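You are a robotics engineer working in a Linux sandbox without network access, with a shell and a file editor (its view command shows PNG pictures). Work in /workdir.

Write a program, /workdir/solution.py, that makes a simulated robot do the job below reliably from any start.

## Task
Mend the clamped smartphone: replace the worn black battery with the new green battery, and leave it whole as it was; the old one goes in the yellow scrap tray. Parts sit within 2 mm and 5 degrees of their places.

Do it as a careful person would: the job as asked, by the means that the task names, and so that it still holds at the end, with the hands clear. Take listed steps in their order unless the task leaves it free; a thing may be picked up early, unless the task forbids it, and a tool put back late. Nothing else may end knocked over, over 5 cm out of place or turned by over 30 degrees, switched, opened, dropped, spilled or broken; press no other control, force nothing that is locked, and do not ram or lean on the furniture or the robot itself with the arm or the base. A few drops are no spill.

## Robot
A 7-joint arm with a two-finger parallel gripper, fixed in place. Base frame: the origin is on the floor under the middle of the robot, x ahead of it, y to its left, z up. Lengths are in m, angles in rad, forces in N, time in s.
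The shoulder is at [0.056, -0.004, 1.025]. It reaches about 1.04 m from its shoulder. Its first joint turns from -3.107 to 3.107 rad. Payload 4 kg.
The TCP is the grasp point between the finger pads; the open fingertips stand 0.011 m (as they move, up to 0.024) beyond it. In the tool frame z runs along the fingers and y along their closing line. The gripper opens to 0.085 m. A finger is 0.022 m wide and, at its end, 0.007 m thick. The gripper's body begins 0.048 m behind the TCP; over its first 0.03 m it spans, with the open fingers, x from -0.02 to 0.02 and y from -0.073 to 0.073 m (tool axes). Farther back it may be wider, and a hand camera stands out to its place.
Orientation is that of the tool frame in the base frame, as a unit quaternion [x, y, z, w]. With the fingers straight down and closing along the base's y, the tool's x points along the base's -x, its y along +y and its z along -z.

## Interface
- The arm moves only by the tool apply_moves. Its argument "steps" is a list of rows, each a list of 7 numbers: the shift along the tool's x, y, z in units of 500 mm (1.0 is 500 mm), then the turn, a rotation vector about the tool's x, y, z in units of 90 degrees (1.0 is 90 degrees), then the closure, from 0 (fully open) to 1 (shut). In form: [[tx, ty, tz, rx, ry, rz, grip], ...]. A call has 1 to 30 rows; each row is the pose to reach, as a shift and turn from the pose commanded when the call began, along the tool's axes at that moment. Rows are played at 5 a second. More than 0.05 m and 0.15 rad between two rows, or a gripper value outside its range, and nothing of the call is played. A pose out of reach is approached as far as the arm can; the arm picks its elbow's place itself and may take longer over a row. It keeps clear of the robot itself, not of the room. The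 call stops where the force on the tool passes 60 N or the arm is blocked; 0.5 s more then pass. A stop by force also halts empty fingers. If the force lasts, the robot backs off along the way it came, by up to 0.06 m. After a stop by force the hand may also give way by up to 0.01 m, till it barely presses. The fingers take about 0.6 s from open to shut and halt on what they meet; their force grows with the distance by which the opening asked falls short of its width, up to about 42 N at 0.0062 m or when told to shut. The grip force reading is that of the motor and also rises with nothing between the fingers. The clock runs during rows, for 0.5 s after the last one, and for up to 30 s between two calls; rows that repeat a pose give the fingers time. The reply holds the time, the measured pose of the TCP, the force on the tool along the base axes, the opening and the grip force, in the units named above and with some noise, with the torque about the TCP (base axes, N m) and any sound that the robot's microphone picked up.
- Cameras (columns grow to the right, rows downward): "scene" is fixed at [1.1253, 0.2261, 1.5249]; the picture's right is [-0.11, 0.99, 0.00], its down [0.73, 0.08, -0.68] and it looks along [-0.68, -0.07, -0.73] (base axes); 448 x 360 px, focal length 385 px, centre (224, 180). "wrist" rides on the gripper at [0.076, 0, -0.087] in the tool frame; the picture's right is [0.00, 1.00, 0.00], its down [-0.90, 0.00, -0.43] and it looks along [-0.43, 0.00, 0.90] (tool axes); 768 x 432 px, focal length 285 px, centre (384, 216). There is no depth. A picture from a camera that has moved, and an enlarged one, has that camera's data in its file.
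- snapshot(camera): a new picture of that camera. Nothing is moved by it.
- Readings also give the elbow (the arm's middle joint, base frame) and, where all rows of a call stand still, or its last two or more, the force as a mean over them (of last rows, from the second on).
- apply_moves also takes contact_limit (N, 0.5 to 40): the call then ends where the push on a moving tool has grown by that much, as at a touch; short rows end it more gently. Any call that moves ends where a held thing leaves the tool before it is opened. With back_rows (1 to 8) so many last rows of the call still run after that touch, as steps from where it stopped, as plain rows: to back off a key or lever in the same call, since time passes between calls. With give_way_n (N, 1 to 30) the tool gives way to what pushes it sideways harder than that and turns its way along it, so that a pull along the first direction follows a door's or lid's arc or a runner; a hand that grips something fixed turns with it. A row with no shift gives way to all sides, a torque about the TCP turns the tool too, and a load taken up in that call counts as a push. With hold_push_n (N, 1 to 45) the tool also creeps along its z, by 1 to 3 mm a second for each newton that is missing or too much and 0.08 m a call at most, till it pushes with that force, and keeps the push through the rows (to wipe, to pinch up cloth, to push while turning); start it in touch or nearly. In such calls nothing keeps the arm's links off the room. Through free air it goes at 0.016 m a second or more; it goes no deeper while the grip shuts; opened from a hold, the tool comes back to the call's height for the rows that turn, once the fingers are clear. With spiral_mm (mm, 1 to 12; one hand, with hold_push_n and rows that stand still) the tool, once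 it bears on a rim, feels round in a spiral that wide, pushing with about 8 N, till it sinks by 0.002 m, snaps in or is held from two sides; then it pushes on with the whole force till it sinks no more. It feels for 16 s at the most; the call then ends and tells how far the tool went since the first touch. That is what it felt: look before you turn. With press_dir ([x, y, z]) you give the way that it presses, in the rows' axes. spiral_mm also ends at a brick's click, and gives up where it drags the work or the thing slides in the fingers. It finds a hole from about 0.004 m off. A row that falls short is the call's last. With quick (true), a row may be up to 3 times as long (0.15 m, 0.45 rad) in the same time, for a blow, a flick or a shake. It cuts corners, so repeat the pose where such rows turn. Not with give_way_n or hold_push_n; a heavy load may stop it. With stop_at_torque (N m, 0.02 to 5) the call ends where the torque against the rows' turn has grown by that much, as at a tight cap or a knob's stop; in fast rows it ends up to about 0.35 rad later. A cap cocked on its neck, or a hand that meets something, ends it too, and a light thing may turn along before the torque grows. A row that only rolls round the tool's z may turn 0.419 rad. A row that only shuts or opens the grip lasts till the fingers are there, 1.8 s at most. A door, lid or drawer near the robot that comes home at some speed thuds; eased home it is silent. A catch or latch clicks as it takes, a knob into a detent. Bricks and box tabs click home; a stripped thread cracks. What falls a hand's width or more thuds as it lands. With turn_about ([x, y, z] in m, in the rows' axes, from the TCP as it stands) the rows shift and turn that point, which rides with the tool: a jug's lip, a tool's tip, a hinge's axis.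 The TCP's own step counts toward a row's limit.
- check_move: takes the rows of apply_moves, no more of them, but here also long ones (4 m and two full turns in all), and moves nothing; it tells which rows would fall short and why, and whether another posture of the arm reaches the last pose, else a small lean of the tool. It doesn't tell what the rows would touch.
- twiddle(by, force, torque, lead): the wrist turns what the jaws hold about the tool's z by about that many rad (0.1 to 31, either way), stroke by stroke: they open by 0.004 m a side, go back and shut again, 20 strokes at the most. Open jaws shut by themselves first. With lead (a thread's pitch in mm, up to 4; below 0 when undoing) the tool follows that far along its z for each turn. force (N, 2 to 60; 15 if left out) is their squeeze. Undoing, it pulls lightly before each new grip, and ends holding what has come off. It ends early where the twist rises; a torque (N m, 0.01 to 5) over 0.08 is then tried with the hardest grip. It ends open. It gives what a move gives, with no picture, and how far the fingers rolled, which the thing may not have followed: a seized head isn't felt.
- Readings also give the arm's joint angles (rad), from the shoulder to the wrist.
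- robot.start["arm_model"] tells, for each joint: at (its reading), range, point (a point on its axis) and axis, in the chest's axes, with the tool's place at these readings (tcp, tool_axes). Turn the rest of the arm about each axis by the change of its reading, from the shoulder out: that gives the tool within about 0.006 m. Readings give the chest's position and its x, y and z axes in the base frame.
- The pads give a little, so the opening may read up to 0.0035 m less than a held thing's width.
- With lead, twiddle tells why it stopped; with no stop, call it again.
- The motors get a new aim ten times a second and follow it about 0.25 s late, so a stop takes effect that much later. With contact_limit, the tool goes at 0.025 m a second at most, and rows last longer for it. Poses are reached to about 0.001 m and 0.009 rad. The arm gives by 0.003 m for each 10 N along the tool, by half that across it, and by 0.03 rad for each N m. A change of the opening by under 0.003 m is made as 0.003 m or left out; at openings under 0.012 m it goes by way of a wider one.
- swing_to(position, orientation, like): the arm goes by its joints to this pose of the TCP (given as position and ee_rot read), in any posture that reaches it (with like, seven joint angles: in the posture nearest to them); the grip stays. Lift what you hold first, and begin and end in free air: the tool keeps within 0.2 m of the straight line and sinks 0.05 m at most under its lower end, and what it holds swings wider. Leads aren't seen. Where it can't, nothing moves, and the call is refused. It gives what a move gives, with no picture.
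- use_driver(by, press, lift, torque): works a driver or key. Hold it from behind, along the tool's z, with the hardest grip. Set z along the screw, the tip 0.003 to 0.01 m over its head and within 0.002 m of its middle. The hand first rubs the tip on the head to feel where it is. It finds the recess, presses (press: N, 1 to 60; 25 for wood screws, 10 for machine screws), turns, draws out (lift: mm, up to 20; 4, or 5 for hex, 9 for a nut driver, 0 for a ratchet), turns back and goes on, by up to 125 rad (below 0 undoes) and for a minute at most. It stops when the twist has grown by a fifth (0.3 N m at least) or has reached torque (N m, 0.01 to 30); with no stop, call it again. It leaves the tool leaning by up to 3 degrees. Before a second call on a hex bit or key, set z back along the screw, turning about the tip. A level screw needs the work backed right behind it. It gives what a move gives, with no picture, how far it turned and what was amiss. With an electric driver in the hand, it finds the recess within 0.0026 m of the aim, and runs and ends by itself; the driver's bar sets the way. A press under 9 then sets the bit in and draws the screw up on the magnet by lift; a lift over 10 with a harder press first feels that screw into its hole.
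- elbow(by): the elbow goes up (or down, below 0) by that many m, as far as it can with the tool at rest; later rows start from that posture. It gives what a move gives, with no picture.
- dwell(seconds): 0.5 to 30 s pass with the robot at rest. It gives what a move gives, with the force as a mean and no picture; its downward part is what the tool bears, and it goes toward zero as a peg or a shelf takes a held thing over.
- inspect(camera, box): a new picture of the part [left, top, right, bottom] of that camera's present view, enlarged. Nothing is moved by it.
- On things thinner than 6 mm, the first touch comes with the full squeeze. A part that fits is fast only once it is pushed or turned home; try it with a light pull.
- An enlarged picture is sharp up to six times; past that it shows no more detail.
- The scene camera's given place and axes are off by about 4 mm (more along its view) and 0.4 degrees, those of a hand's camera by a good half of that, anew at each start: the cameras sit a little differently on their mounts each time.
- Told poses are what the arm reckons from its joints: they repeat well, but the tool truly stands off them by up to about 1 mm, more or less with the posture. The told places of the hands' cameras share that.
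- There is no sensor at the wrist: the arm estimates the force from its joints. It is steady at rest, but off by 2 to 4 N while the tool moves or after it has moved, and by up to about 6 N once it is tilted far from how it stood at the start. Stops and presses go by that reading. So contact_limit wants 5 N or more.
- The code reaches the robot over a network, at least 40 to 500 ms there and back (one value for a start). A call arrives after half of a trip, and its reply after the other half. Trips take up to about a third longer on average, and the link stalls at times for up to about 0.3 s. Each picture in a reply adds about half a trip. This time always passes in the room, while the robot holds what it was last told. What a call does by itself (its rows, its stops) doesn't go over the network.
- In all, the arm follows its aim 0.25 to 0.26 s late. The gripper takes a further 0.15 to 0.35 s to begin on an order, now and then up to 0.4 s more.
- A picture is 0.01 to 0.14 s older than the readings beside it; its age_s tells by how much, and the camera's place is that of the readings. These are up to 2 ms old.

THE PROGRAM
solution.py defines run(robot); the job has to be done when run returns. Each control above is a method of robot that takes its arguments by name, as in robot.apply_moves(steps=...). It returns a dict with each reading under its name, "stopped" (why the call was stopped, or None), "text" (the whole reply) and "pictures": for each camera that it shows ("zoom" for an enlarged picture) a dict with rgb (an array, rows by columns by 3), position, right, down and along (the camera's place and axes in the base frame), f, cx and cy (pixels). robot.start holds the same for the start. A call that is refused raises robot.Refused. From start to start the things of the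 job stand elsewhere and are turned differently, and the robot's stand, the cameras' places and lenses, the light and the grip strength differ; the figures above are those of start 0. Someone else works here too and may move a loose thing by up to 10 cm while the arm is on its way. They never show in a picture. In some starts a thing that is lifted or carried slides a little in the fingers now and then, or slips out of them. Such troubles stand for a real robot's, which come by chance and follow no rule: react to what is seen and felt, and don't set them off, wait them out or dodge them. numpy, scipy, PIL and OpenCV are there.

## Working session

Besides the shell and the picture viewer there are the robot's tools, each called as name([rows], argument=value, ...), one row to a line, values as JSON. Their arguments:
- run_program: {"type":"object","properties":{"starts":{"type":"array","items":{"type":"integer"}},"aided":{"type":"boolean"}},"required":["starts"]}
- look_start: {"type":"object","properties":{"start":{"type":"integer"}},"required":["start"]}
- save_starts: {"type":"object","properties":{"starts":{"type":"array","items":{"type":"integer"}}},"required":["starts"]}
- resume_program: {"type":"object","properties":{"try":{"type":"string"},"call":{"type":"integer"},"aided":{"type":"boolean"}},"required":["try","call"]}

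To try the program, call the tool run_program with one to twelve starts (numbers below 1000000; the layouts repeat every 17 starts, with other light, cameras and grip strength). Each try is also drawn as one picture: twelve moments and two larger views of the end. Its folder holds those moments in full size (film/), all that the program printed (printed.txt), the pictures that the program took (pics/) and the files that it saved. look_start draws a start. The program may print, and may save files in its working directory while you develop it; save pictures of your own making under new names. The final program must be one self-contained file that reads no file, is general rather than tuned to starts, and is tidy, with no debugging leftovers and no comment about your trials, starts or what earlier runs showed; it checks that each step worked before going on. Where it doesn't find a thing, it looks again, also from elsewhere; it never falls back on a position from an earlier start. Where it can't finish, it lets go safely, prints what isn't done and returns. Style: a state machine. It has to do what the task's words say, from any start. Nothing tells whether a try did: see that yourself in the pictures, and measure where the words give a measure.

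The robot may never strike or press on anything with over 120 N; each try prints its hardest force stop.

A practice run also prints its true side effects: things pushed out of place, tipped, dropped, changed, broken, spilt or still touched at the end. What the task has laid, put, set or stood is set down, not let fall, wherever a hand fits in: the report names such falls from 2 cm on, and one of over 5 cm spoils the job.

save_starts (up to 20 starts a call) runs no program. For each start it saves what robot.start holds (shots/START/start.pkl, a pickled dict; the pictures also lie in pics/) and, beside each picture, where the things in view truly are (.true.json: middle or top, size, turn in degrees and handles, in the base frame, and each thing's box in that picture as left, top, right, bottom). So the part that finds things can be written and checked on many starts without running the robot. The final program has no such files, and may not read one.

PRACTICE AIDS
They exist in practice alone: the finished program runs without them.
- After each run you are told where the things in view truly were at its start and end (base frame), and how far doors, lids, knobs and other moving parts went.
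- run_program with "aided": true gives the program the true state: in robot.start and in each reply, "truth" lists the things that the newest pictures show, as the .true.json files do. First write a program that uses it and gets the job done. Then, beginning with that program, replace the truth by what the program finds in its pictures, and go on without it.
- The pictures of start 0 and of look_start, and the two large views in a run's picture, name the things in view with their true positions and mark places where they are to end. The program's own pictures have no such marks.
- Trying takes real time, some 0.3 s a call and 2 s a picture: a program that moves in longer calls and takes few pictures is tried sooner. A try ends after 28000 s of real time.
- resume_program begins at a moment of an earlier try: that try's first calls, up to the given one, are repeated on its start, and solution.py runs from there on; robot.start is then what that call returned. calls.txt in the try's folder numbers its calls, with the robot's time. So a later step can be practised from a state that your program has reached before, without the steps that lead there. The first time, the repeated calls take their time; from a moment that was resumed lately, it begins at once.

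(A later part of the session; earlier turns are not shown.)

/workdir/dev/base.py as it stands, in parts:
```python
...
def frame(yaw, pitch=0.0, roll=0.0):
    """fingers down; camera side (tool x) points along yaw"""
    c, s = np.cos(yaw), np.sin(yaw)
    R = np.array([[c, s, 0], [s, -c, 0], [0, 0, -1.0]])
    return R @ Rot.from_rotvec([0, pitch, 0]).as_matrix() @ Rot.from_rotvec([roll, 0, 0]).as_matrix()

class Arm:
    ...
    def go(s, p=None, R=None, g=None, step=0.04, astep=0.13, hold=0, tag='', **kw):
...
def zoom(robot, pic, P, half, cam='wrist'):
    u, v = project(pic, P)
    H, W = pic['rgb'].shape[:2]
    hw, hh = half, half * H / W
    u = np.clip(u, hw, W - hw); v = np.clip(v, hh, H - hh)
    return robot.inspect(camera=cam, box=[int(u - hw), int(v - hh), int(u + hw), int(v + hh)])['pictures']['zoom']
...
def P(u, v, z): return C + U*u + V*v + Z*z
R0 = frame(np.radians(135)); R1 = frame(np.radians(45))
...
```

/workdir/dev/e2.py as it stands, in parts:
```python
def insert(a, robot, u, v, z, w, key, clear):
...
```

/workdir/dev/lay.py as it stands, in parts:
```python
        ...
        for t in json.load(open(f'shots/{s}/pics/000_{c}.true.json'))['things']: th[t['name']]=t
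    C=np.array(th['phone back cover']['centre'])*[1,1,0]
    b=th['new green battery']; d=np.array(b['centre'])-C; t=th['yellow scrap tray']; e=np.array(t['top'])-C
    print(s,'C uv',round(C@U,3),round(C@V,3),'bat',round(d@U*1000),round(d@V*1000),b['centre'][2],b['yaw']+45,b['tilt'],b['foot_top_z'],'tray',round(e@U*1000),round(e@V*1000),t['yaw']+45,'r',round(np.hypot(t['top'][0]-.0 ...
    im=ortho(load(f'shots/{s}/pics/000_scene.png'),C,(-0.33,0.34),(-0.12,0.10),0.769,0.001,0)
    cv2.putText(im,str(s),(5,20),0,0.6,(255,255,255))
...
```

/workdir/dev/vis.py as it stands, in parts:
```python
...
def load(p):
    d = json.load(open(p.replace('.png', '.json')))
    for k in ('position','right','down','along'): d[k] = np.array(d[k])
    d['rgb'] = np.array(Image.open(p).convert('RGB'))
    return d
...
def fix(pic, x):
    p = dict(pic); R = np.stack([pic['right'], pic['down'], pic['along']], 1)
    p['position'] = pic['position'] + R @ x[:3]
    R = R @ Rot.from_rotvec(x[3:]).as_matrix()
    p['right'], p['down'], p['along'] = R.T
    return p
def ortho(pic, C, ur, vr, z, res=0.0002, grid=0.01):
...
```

View /tmp/m1.png

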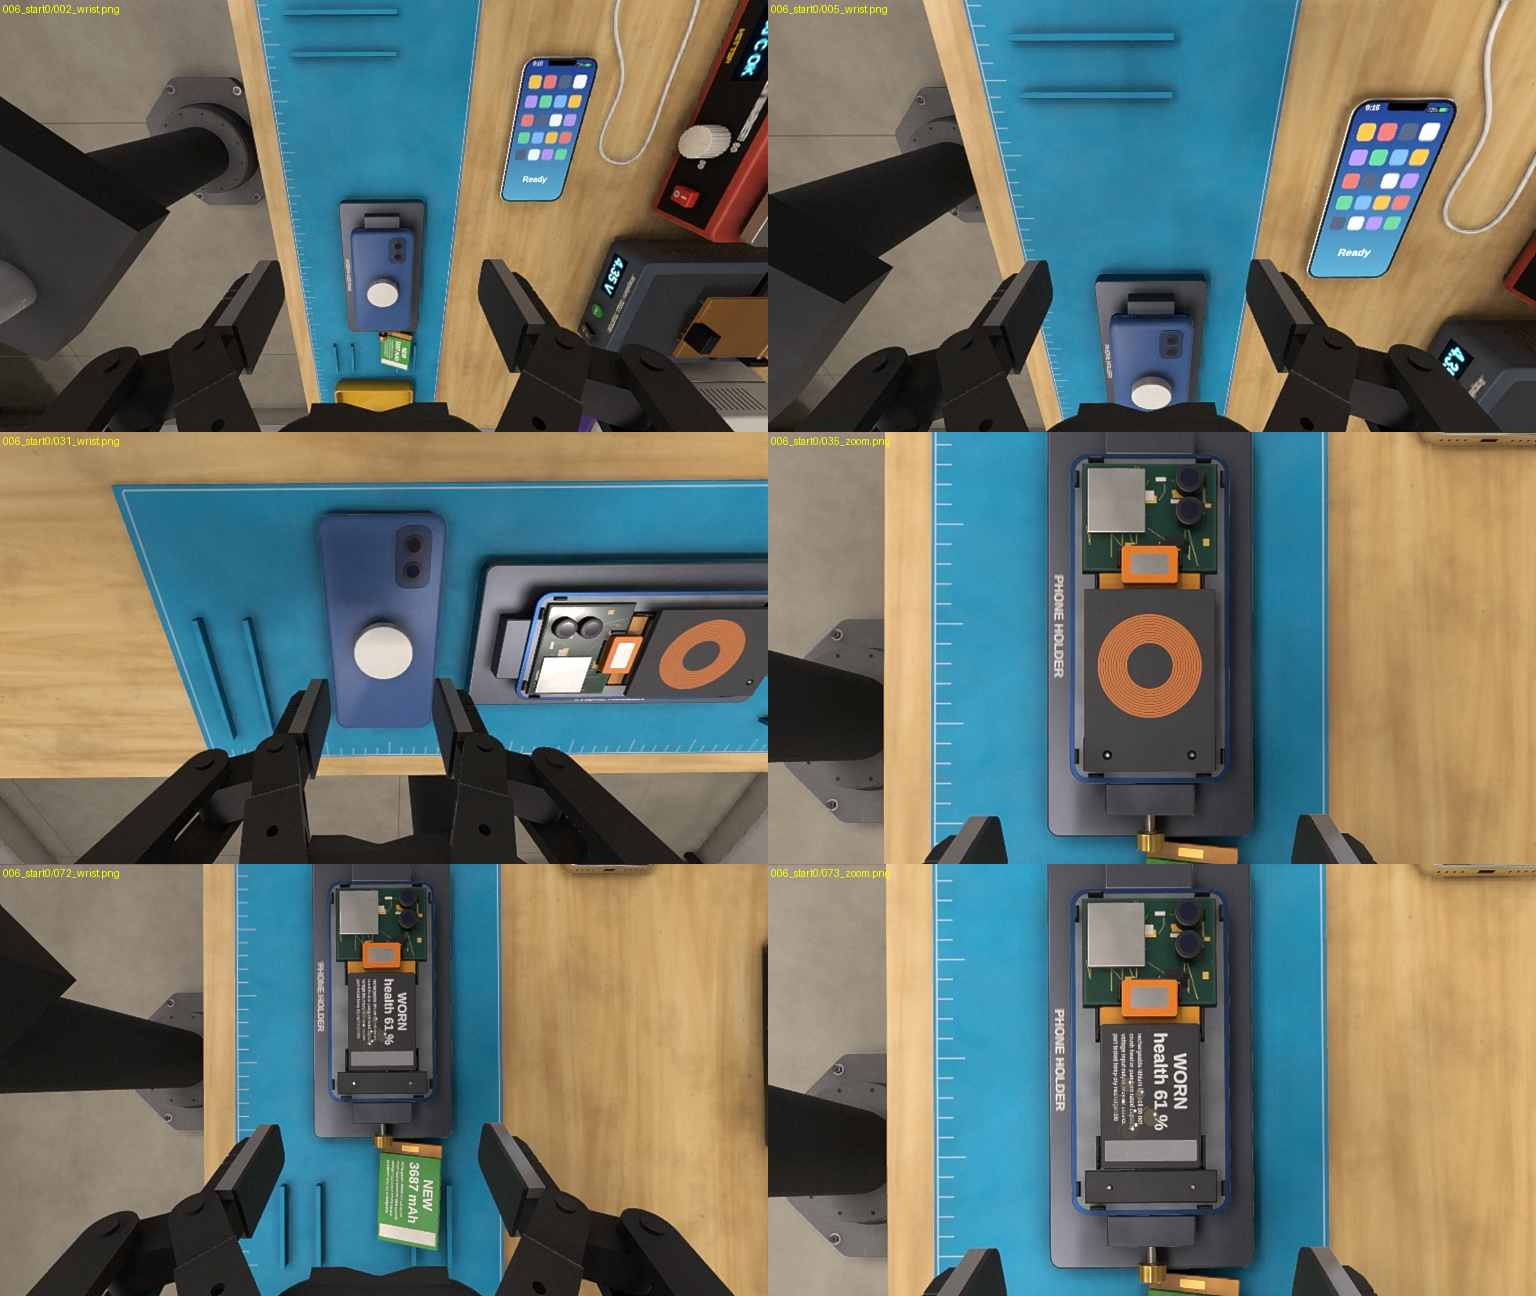

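View /tmp/m2.png

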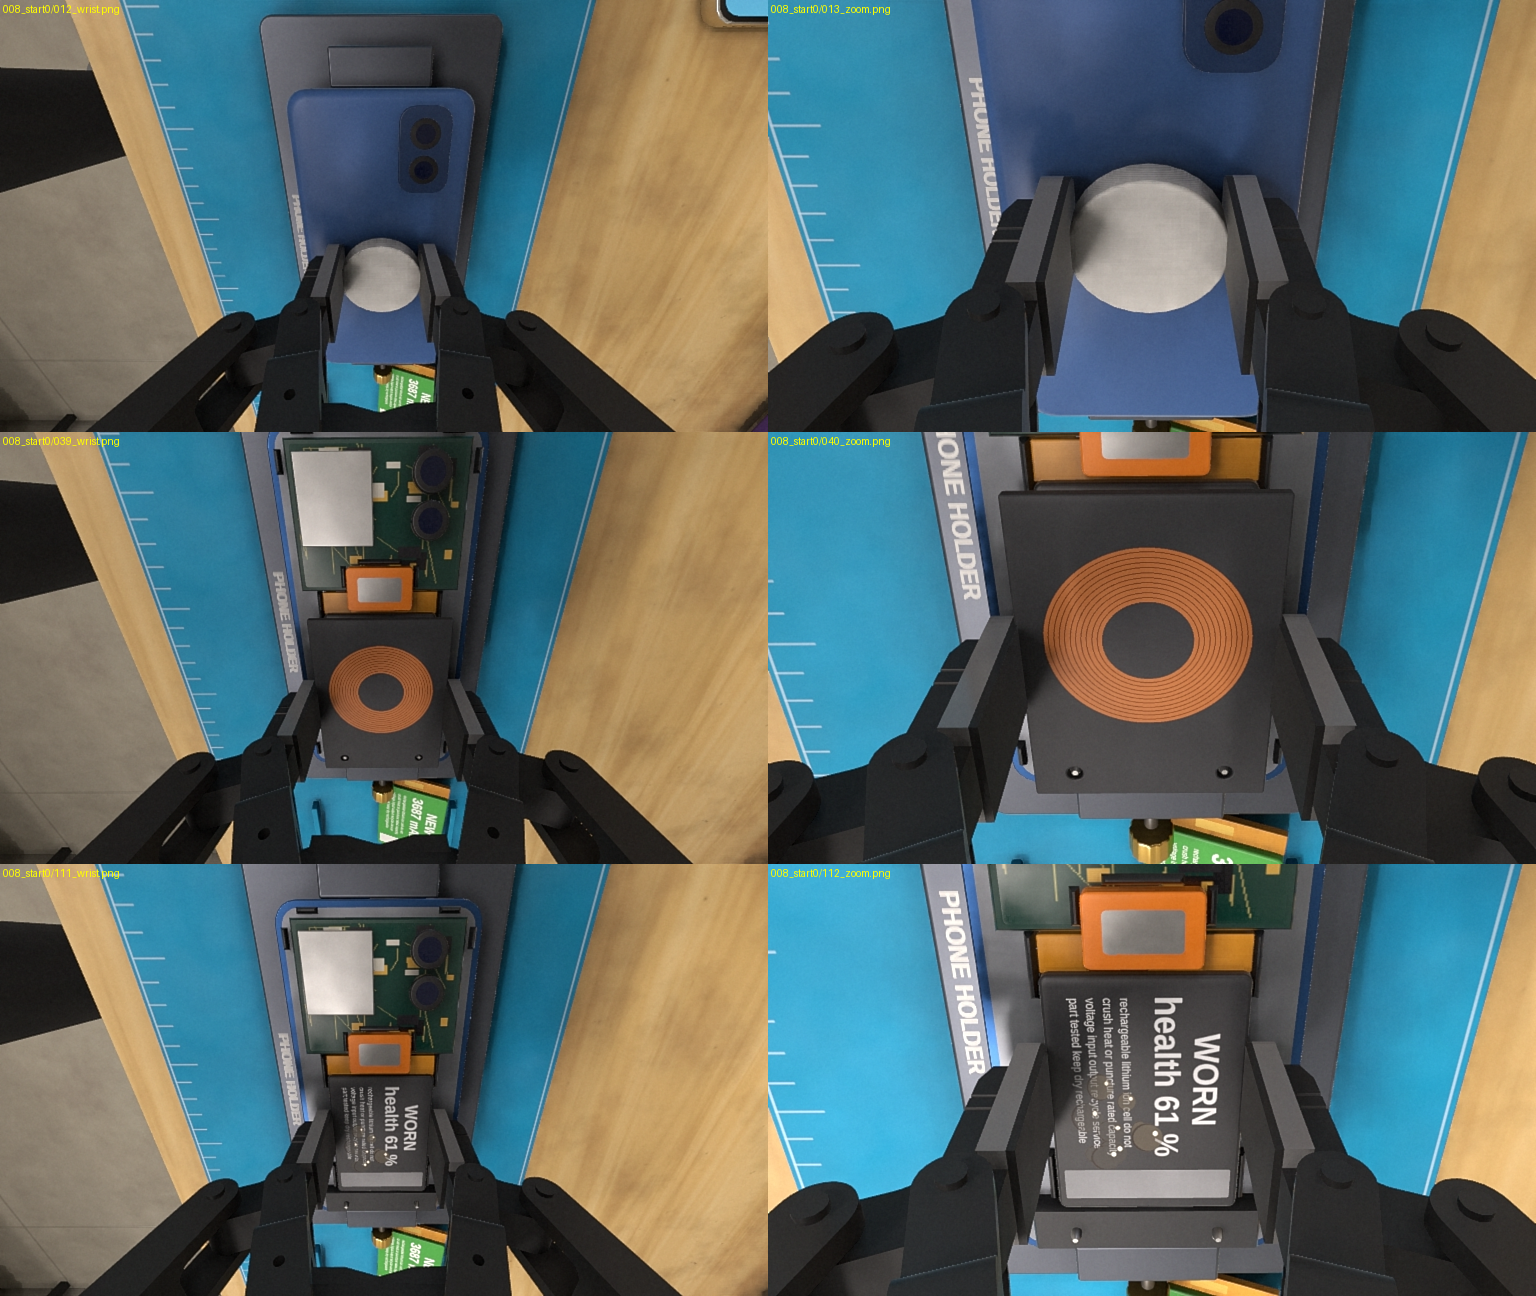

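View /tmp/m3.png

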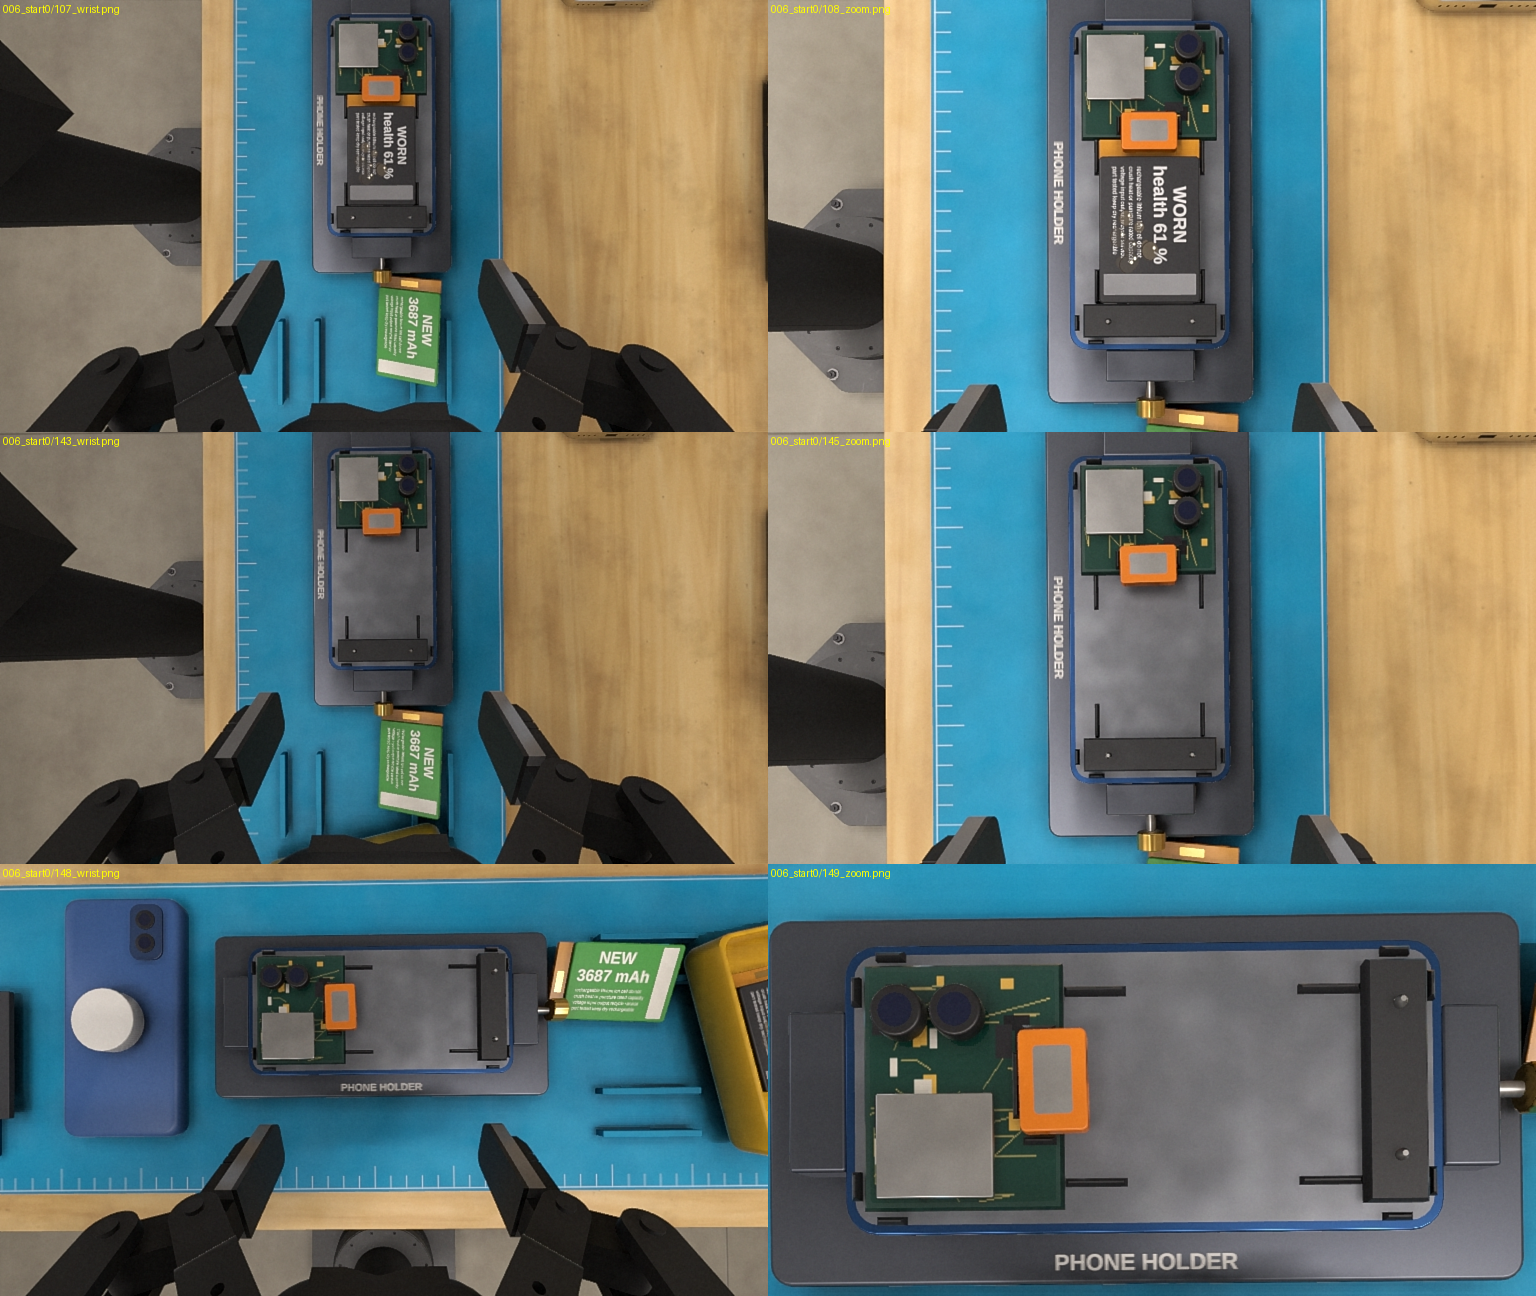

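```bash
cd /workdir; python - <<'E'
import sys; sys.path.insert(0,'dev')
from vis import *
ims=[]
for s in range(21):
    p=load(f'shots/{s}/pics/000_scene.png')
    t=json.load(open(f'shots/{s}/pics/000_scene.true.json'))['things']
    c=[x for x in t if 'back cover' in x['name']][0]['centre']
    o=ortho(p,np.array([c[0],c[1],0]),(-0.32,0.36),(-0.12,0.12),0.775,res=0.0014,grid=0)
    cv2.putText(o,str(s),(2,14),0,0.5,(255,255,0))
    ims.append(o)
Image.fromarray(np.vstack([np.hstack(ims[i:i+3]) for i in range(0,21,3)])).save('/tmp/m1.png')
E
```

```text
(no output)
```

View /tmp/m1.png

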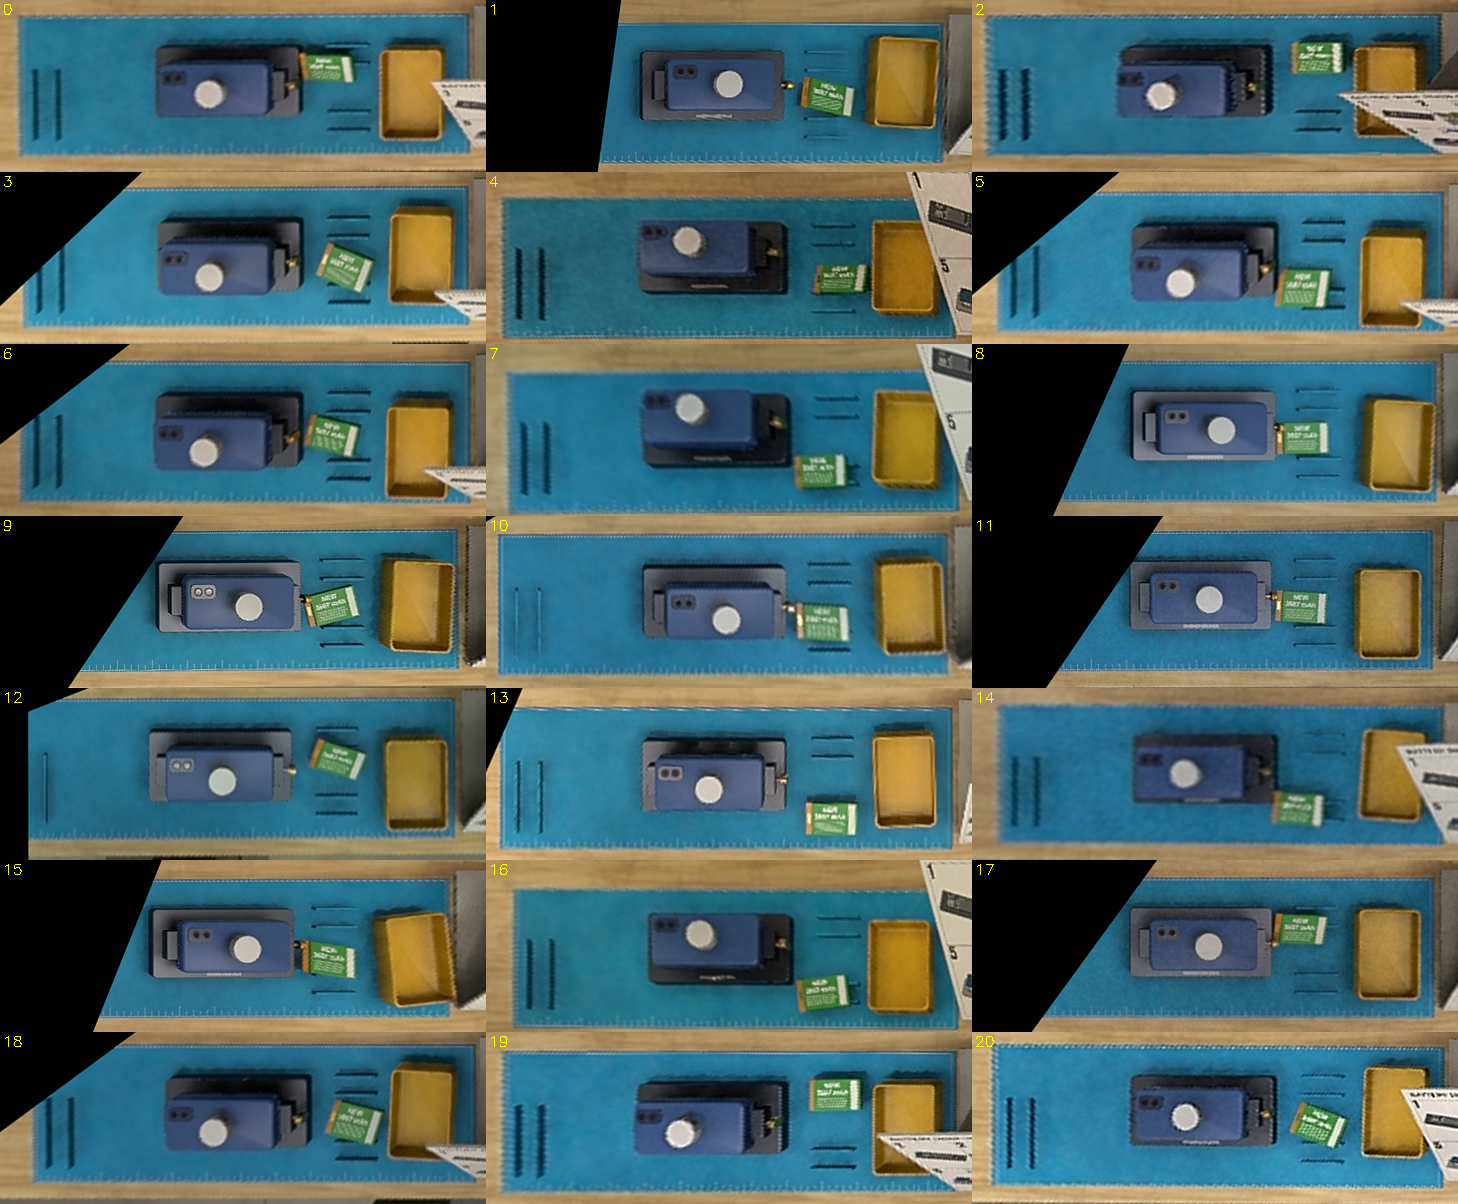

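```bash
cd /workdir; cat > /tmp/o.py <<'E'
import sys; sys.path.insert(0,'dev')
from vis import *
x0=np.load('dev/x0.npy'); print(x0)
C=U*0.01+V*0.585
def o(f,ur,vr,z,res,grid=0.005):
    p=fix(load(f),x0[:6]); return ortho(p,C,np.array(ur)/1000,np.array(vr)/1000,z/1000,res=res/1000,grid=grid)
a=o('runs/006_start0/pics/035_zoom.png',(-80,80),(-40,40),794,0.125,0.01)
b=o('runs/006_start0/pics/073_zoom.png',(-80,80),(-40,40),791,0.125,0.01)
Image.fromarray(np.vstack([a,b])).save('/tmp/m1.png')
a=o('runs/006_start0/pics/007_wrist.png',(-80,80),(-45,45),796,0.125,0.01)
b=o('runs/006_start0/pics/149_zoom.png',(-80,80),(-45,45),788,0.125,0.01)
Image.fromarray(np.vstack([a,b])).save('/tmp/m2.png')
E
python /tmp/o.py
```

```text
[ 1.39834150e-03  1.18753401e-04 -2.40556752e-03 -5.35071102e-05
  2.36960324e-04  1.98609914e-03]
```

View /tmp/m1.png

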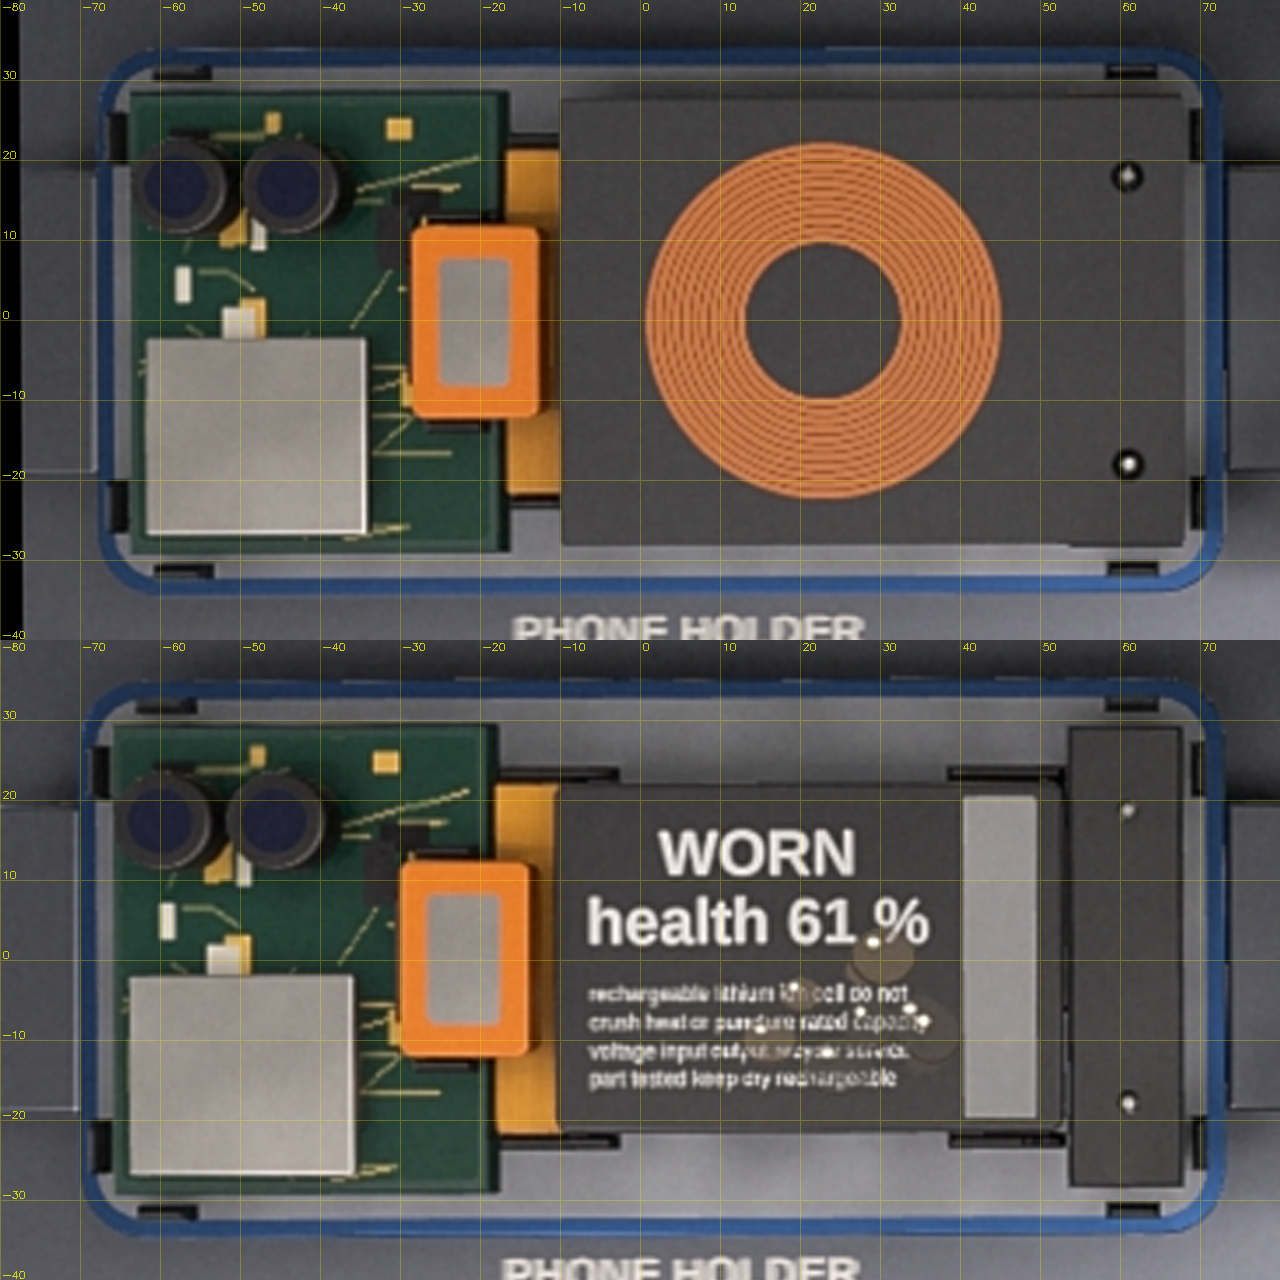

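View /tmp/m2.png

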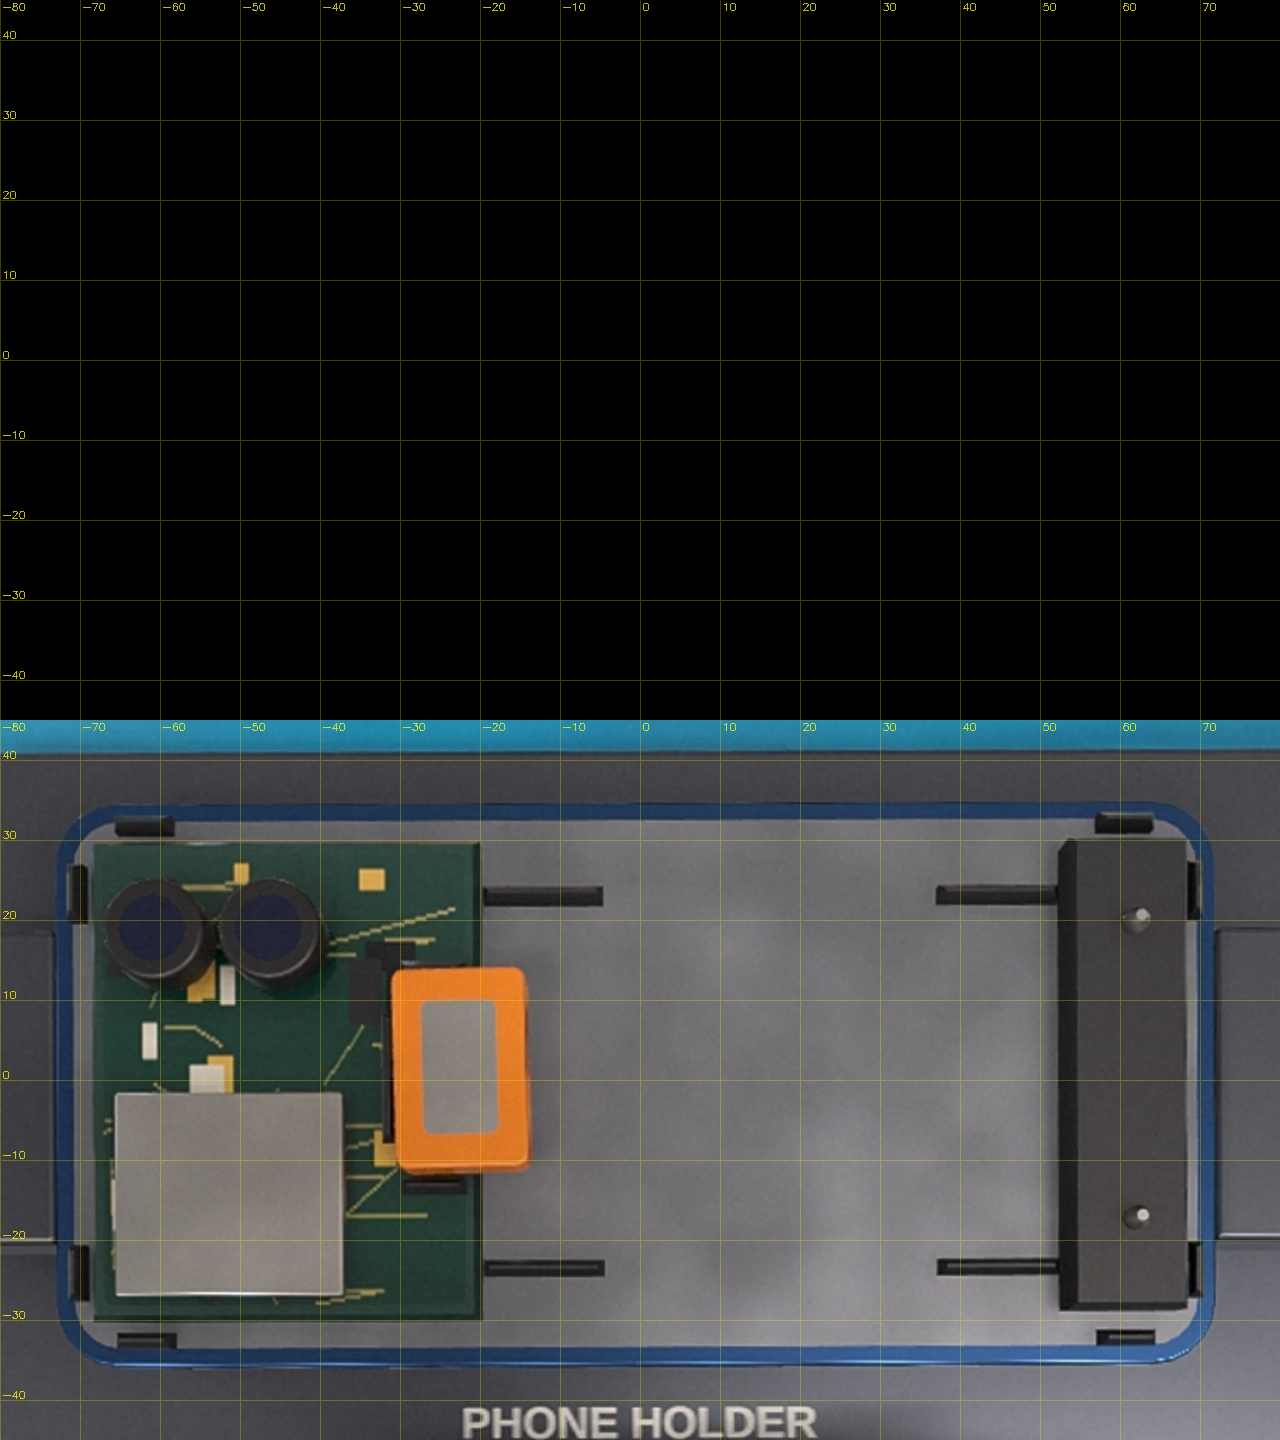

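```bash
cd /workdir; cat > dev/e3.py <<'E'
def run(robot):
    global C
    T = {t['name']: t for t in robot.start['truth']}
    c = np.array(T['phone back cover']['centre']); C = np.r_[c[:2], 0]
    a = Arm(robot, 0)
    def look(Pt, R, h, half, off=np.zeros(3)):
        q = Pt + Z*h + off
        r = np.linalg.norm(q[:2]-[0.056,0])
        if r > 0.68: q[:2] -= (q[:2]-[0.056,0])*(1-0.68/r)
        a.go(q, R, tag='view')
        pic = robot.snapshot(camera='wrist')['pictures']['wrist']
        zoom(robot, pic, Pt, half)
    k = P(0,0,0.80)
    look(k, R0, 0.13, 220)
    look(k, R1, 0.13, 220)
    look(k, R1, 0.065, 300)
    look(k, frame(np.radians(90)), 0.065, 300)
    look(k, R0, 0.065, 300)
    b = np.array(T['new green battery']['centre'])
    look(b, R0, 0.085, 150)
    look(b, R0, 0.085, 150, -V*0.06)
    t = np.array(T['scrap tray']['centre'])
    look(t, R0, 0.085, 220)
    look(t, R0, 0.085, 220, -V*0.06)
E
cat dev/base.py dev/e3.py > solution.py
```

```text
(no output)
```

run_program(starts=[0,9,13,14,4], aided=true)

```text
start 0: the program ran to its end; ended at 21 s after 28 calls; force stops 0; side effects: none; picture: runs/015_start0/film.png
truly, at the start (base frame, m): new green battery middle [0.533, 0.32, 0.771], turned -47.0 degrees; phone back cover middle [0.421, 0.407, 0.797], turned -45.0 degrees; yellow scrap tray top [0.594, 0.211, 0.766], turned -45.0 degrees; scrap tray middle [0.594, 0.211, 0.772], turned -45.0 degrees; phone leaflet middle [0.767, 0.063, 0.829], turned -45.0 degrees
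truly, at the end (base frame, m): new green battery middle [0.533, 0.32, 0.771], turned -47.0 degrees; phone back cover middle [0.421, 0.407, 0.797], turned -45.0 degrees; yellow scrap tray top [0.594, 0.211, 0.766], turned -45.0 degrees; scrap tray middle [0.594, 0.211, 0.772], turned -45.0 degrees; phone leaflet middle [0.767, 0.063, 0.829], turned -45.0 degrees; screen cloth middle [0.884, 0.245, 0.761], its own corners [[0.777, 0.243, 0.761], [0.884, 0.141, 0.761], [0.988, 0.245, 0.761], [0.881, 0.347, 0.761]], 100% lying open; battery tester switch middle [0.684, 0.542, 0.786], turned to -14.0 degrees (shut -14.0, open 14.0)
truly, parts that move: tester charge key slides from 0 (shut) to 1 (open) mm: -0 at the start, -0 to -0 on the way, -0 at the end; battery tester switch turns from -14 (shut) to 14 (open) degrees: -14 at the start, -14 to -14 on the way, -14 at the end; tester contact lid turns from 0 (shut) to 105 (open) degrees: -0 at the start, -0 to -0 on the way, -0 at the end; UV lamp drawer slides from 0 (shut) to 165 (open) mm: 0 at the start, 0 to 0 on the way, 0 at the end
view 2.8 [-0.1, 0.1, 929.0] err [-0.1, 0.1, -1.0] F [-1.6, -1.1, -0.7] w 0.0851 gf 0.1
view 6.9 [0.1, 0.1, 929.7] err [0.1, 0.1, -0.3] F [1.4, -2.0, -0.2] w 0.0851 gf 0.0
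view 8.2 [0.3, -0.6, 864.0] err [0.3, -0.6, -1.0] F [-1.7, 0.4, 0.1] w 0.0851 gf 0.1
view 10.6 [0.6, 0.1, 864.5] err [0.6, 0.1, -0.5] F [-0.9, -0.8, 0.5] w 0.0851 gf 0.0
view 12.9 [0.2, -0.4, 864.4] err [0.2, -0.4, -0.6] F [-1.1, -0.2, -0.9] w 0.0851 gf 0.0
view 14.6 [141.1, 17.2, 855.1] err [0.4, -0.5, -0.9] F [0.4, -0.8, 0.4] w 0.0851 gf 0.1
view 15.9 [141.4, -42.6, 855.9] err [0.7, -0.2, -0.1] F [-0.3, -0.3, -1.4] w 0.0851 gf 0.1
view 18.4 [260.5, -16.4, 857.0] err [-0.4, -0.1, 0.0] F [0.0, -0.4, -0.1] w 0.0851 gf 0.0
view 20.5 [261.4, -75.9, 857.2] err [0.5, 0.4, 0.2] F [1.0, -1.0, 0.4] w 0.0851 gf 0.0

start 9: the program ran to its end; ended at 28 s after 28 calls; force stops 0; side effects: none; picture: runs/015_start9/film.png
truly, at the start (base frame, m): new green battery middle [0.55, 0.254, 0.764], turned -31.0 degrees; phone back cover middle [0.456, 0.371, 0.797], turned -45.0 degrees; yellow scrap tray top [0.632, 0.178, 0.766], turned -48.0 degrees; scrap tray middle [0.632, 0.178, 0.772], turned -48.0 degrees; white phone middle [0.456, 0.612, 0.764], turned 45.0 degrees; tester charge key middle [0.692, 0.536, 0.786], slid to -0.0 (shut 0.0, open 0.001); battery tester switch middle [0.719, 0.507, 0.786], turned to -14.0 degrees (shut -14.0, open 14.0)
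truly, at the end (base frame, m): new green battery middle [0.55, 0.254, 0.764], turned -31.0 degrees; phone back cover middle [0.456, 0.371, 0.797], turned -45.0 degrees; yellow scrap tray top [0.632, 0.178, 0.766], turned -48.0 degrees; scrap tray middle [0.632, 0.178, 0.772], turned -48.0 degrees; phone leaflet middle [0.798, 0.018, 0.829], turned -46.0 degrees; screen cloth middle [0.92, 0.21, 0.761], its own corners [[0.812, 0.208, 0.761], [0.919, 0.106, 0.761], [1.023, 0.21, 0.761], [0.916, 0.312, 0.761]], 100% lying open; battery tester switch middle [0.719, 0.507, 0.786], turned to -14.0 degrees (shut -14.0, open 14.0); tester charge key middle [0.692, 0.536, 0.786], slid to -0.0 (shut 0.0, open 0.001); water bottle middle [1.008, 0.096, 0.846], turned -45.0 degrees
truly, parts that move: tester charge key slides from 0 (shut) to 1 (open) mm: -0 at the start, -0 to -0 on the way, -0 at the end; battery tester switch turns from -14 (shut) to 14 (open) degrees: -14 at the start, -14 to -14 on the way, -14 at the end; warming plate switch turns from -14 (shut) to 14 (open) degrees: -14 at the start, -14 to -14 on the way, -14 at the end; warming plate dial turns from 0 (shut) to 180 (open) degrees: 0 at the start, 0 to 0 on the way, 0 at the end; tester contact lid turns from 0 (shut) to 105 (open) degrees: -0 at the start, -0 to -0 on the way, -0 at the end; UV lamp drawer slides from 0 (shut) to 165 (open) mm: 0 at the start, 0 to 0 on the way, 0 at the end
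view 2.1 [-0.6, -0.1, 928.8] err [-0.6, -0.1, -1.2] F [0.5, 0.8, 0.7] w 0.0853 gf 0.1
view 7.5 [-0.3, -0.6, 929.2] err [-0.3, -0.6, -0.8] F [0.7, -0.8, 1.4] w 0.0853 gf 0.1
view 10.0 [0.2, -0.4, 864.9] err [0.2, -0.4, -0.1] F [0.3, 0.4, 1.0] w 0.0853 gf 0.0
view 13.3 [0.1, 0.0, 864.6] err [0.1, 0.0, -0.4] F [0.7, 0.3, 1.0] w 0.0853 gf 0.1
view 16.6 [-0.3, 0.1, 865.1] err [-0.3, 0.1, 0.1] F [1.9, 0.4, -0.9] w 0.0853 gf 0.0
view 19.3 [149.2, -15.8, 847.9] err [-0.0, 0.4, -1.1] F [-0.1, -0.6, 0.2] w 0.0853 gf 0.0
view 21.8 [149.0, -76.7, 849.4] err [-0.2, -0.5, 0.4] F [0.8, 0.1, 0.4] w 0.0853 gf 0.0
view 24.5 [261.5, -12.4, 856.1] err [0.6, -0.4, -0.9] F [-0.6, -1.0, -0.8] w 0.0853 gf 0.0
view 26.9 [260.4, -72.7, 856.8] err [-0.6, -0.7, -0.2] F [0.1, 0.6, -0.1] w 0.0853 gf 0.0

start 13: the program crashed; ended at 22 s after 22 calls; force stops 0; side effects: none; picture: runs/015_start13/film.png
truly, at the start (base frame, m): new green battery middle [0.53, 0.283, 0.771], turned -45.0 degrees; phone back cover middle [0.456, 0.442, 0.797], turned -45.0 degrees; yellow scrap tray top [0.642, 0.252, 0.766], turned -43.0 degrees
truly, at the end (base frame, m): new green battery middle [0.53, 0.283, 0.771], turned -45.0 degrees; phone back cover middle [0.456, 0.442, 0.797], turned -45.0 degrees; yellow scrap tray top [0.642, 0.252, 0.766], turned -43.0 degrees; scrap tray middle [0.642, 0.252, 0.772], turned -43.0 degrees; phone leaflet middle [0.803, 0.099, 0.829], turned -45.0 degrees; screen cloth middle [0.92, 0.28, 0.761], its own corners [[0.812, 0.278, 0.761], [0.919, 0.177, 0.761], [1.023, 0.281, 0.761], [0.916, 0.383, 0.761]], 100% lying open
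truly, parts that move: tester charge key slides from 0 (shut) to 1 (open) mm: -0 at the start, -0 to -0 on the way, -0 at the end; battery tester switch turns from -14 (shut) to 14 (open) degrees: -14 at the start, -14 to -14 on the way, -14 at the end
view 3.6 [-0.9, 0.1, 930.8] err [-0.9, 0.1, 0.8] F [0.8, -0.6, -0.5] w 0.085 gf 0.1
view 9.1 [-0.5, 0.2, 930.1] err [-0.5, 0.2, 0.1] F [1.2, -0.9, -1.5] w 0.085 gf 0.1
view 11.0 [0.7, -0.0, 864.8] err [0.7, -0.0, -0.2] F [1.2, 0.6, 1.0] w 0.085 gf 0.1
view 13.9 [-0.3, 0.1, 865.4] err [-0.3, 0.1, 0.4] F [1.6, -0.6, -0.3] w 0.085 gf 0.0
view 16.8 [-0.1, 0.3, 865.5] err [-0.1, 0.3, 0.5] F [0.7, 0.4, -1.0] w 0.085 gf 0.0
view 19.5 [165.4, -60.2, 855.9] err [0.6, -0.1, -0.1] F [1.3, -0.9, 0.6] w 0.085 gf 0.1
view 21.4 [164.5, -119.8, 856.9] err [-0.3, 0.3, 0.9] F [1.8, 1.6, 0.9] w 0.085 gf 0.1
Traceback (most recent call last):
  File "solution.py", line 130, in run
    t = np.array(T['scrap tray']['centre'])
                 ~^^^^^^^^^^^^^^
KeyError: 'scrap tray'

start 14: the program crashed; ended at 17 s after 22 calls; force stops 0; side effects: none; picture: runs/015_start14/film.png
truly, at the start (base frame, m): new green battery middle [0.583, 0.237, 0.771], turned -49.0 degrees; phone back cover middle [0.527, 0.371, 0.797], turned -45.0 degrees; yellow scrap tray top [0.714, 0.175, 0.766], turned -49.0 degrees; white phone middle [0.527, 0.612, 0.764], turned 45.0 degrees
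truly, at the end (base frame, m): new green battery middle [0.583, 0.237, 0.771], turned -49.0 degrees; phone back cover middle [0.527, 0.371, 0.797], turned -45.0 degrees; yellow scrap tray top [0.714, 0.175, 0.766], turned -49.0 degrees; scrap tray middle [0.714, 0.175, 0.772], turned -49.0 degrees; phone leaflet middle [0.87, 0.027, 0.829], turned -43.0 degrees; white phone middle [0.527, 0.612, 0.764], turned 45.0 degrees
truly, parts that move: tester charge key slides from 0 (shut) to 1 (open) mm: -0 at the start, -0 to -0 on the way, -0 at the end; battery tester switch turns from -14 (shut) to 14 (open) degrees: -14 at the start, -14 to -14 on the way, -14 at the end; warming plate switch turns from -14 (shut) to 14 (open) degrees: -14 at the start, -14 to -14 on the way, -14 at the end; warming plate dial turns from 0 (shut) to 180 (open) degrees: 0 at the start, 0 to 0 on the way, 0 at the end; tester contact lid turns from 0 (shut) to 105 (open) degrees: -0 at the start, -0 to -0 on the way, -0 at the end
view 2.1 [0.5, -0.4, 930.0] err [0.5, -0.4, 0.0] F [0.9, 0.6, 0.2] w 0.0851 gf 0.1
view 6.5 [-0.0, -0.1, 929.8] err [-0.0, -0.1, -0.2] F [2.1, 0.8, 0.4] w 0.0851 gf 0.0
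view 8.1 [-0.1, -0.1, 865.8] err [-0.1, -0.1, 0.8] F [1.9, -1.9, 1.0] w 0.0851 gf 0.0
view 10.7 [0.4, 0.5, 865.0] err [0.4, 0.5, 0.0] F [1.9, 0.1, 0.8] w 0.0851 gf 0.1
view 13.1 [0.1, 0.1, 865.2] err [0.1, 0.1, 0.2] F [1.1, 1.4, -1.5] w 0.0851 gf 0.0
view 15.1 [134.2, -55.9, 855.9] err [-0.1, -0.7, -0.1] F [1.3, 0.1, 0.7] w 0.0851 gf 0.1
view 16.8 [134.4, -115.5, 856.5] err [-0.0, -0.4, 0.5] F [1.1, 0.5, 0.0] w 0.0851 gf 0.1
Traceback (most recent call last):
  File "solution.py", line 130, in run
    t = np.array(T['scrap tray']['centre'])
                 ~^^^^^^^^^^^^^^
KeyError: 'scrap tray'

start 4: the program ran to its end; ended at 25 s after 28 calls; force stops 0; side effects: none; picture: runs/015_start4/film.png
truly, at the start (base frame, m): new green battery middle [0.491, 0.295, 0.769], turned -45.0 degrees; phone back cover middle [0.385, 0.442, 0.797], turned -45.0 degrees; yellow scrap tray top [0.566, 0.235, 0.766], turned -46.0 degrees; white phone middle [0.385, 0.683, 0.764], turned 45.0 degrees; scrap tray middle [0.566, 0.235, 0.772], turned -46.0 degrees
truly, at the end (base frame, m): new green battery middle [0.491, 0.295, 0.769], turned -45.0 degrees; phone back cover middle [0.385, 0.442, 0.797], turned -45.0 degrees; yellow scrap tray top [0.566, 0.235, 0.766], turned -46.0 degrees; scrap tray middle [0.566, 0.235, 0.772], turned -46.0 degrees; phone leaflet middle [0.723, 0.088, 0.829], turned -46.0 degrees; screen cloth middle [0.849, 0.28, 0.761], its own corners [[0.741, 0.278, 0.761], [0.848, 0.177, 0.761], [0.952, 0.281, 0.761], [0.845, 0.383, 0.761]], 100% lying open; UV lamp start key middle [0.838, 0.432, 0.842], slid to -0.0 (shut 0.0, open 0.001); battery tester switch middle [0.648, 0.578, 0.786], turned to -14.0 degrees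 (shut -14.0, open 14.0); water bottle middle [0.937, 0.167, 0.846], turned -45.0 degrees; water bottle cap middle [0.937, 0.167, 0.927], turned -45.0 degrees
truly, parts that move: battery tester switch turns from -14 (shut) to 14 (open) degrees: -14 at the start, -14 to -14 on the way, -14 at the end; warming plate switch turns from -14 (shut) to 14 (open) degrees: -14 at the start, -14 to -14 on the way, -14 at the end; warming plate dial turns from 0 (shut) to 180 (open) degrees: 0 at the start, 0 to 0 on the way, 0 at the end; tester contact lid turns from 0 (shut) to 105 (open) degrees: -0 at the start, -0 to -0 on the way, -0 at the end; tester charge key slides from 0 (shut) to 1 (open) mm: -0 at the start, -0 to -0 on the way, -0 at the end; UV lamp start key slides from 0 (shut) to 1 (open) mm: -0 at the start, -0 to -0 on the way, -0 at the end; UV lamp drawer slides from 0 (shut) to 165 (open) mm: 0 at the start, 0 to 0 on the way, 0 at the end
view 2.2 [-0.4, 0.0, 930.2] err [-0.4, 0.0, 0.2] F [1.3, 1.5, 0.1] w 0.0851 gf 0.0
view 7.0 [0.1, -0.4, 929.3] err [0.1, -0.4, -0.7] F [0.2, 0.1, 0.4] w 0.0851 gf 0.1
view 8.7 [0.4, 0.1, 864.9] err [0.4, 0.1, -0.1] F [1.3, -0.3, 1.3] w 0.0851 gf 0.2
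view 11.3 [0.2, 0.2, 864.9] err [0.2, 0.2, -0.1] F [1.1, 0.4, -0.3] w 0.0851 gf 0.0
view 14.8 [-0.1, 0.1, 865.5] err [-0.1, 0.1, 0.5] F [0.8, 1.1, 0.9] w 0.0851 gf 0.2
view 17.2 [179.0, -29.8, 854.5] err [0.1, -0.8, 0.5] F [1.1, 0.8, 0.0] w 0.0851 gf 0.2
view 19.6 [178.7, -88.5, 853.8] err [-0.2, 0.5, -0.2] F [1.8, -0.2, 0.7] w 0.0851 gf 0.1
view 22.2 [274.2, -18.5, 857.1] err [-0.1, -0.1, 0.1] F [0.0, -0.7, 0.2] w 0.0851 gf 0.0
view 24.7 [274.6, -77.6, 857.2] err [0.3, 0.7, 0.2] F [0.0, 0.7, 1.0] w 0.0851 gf 0.0
```

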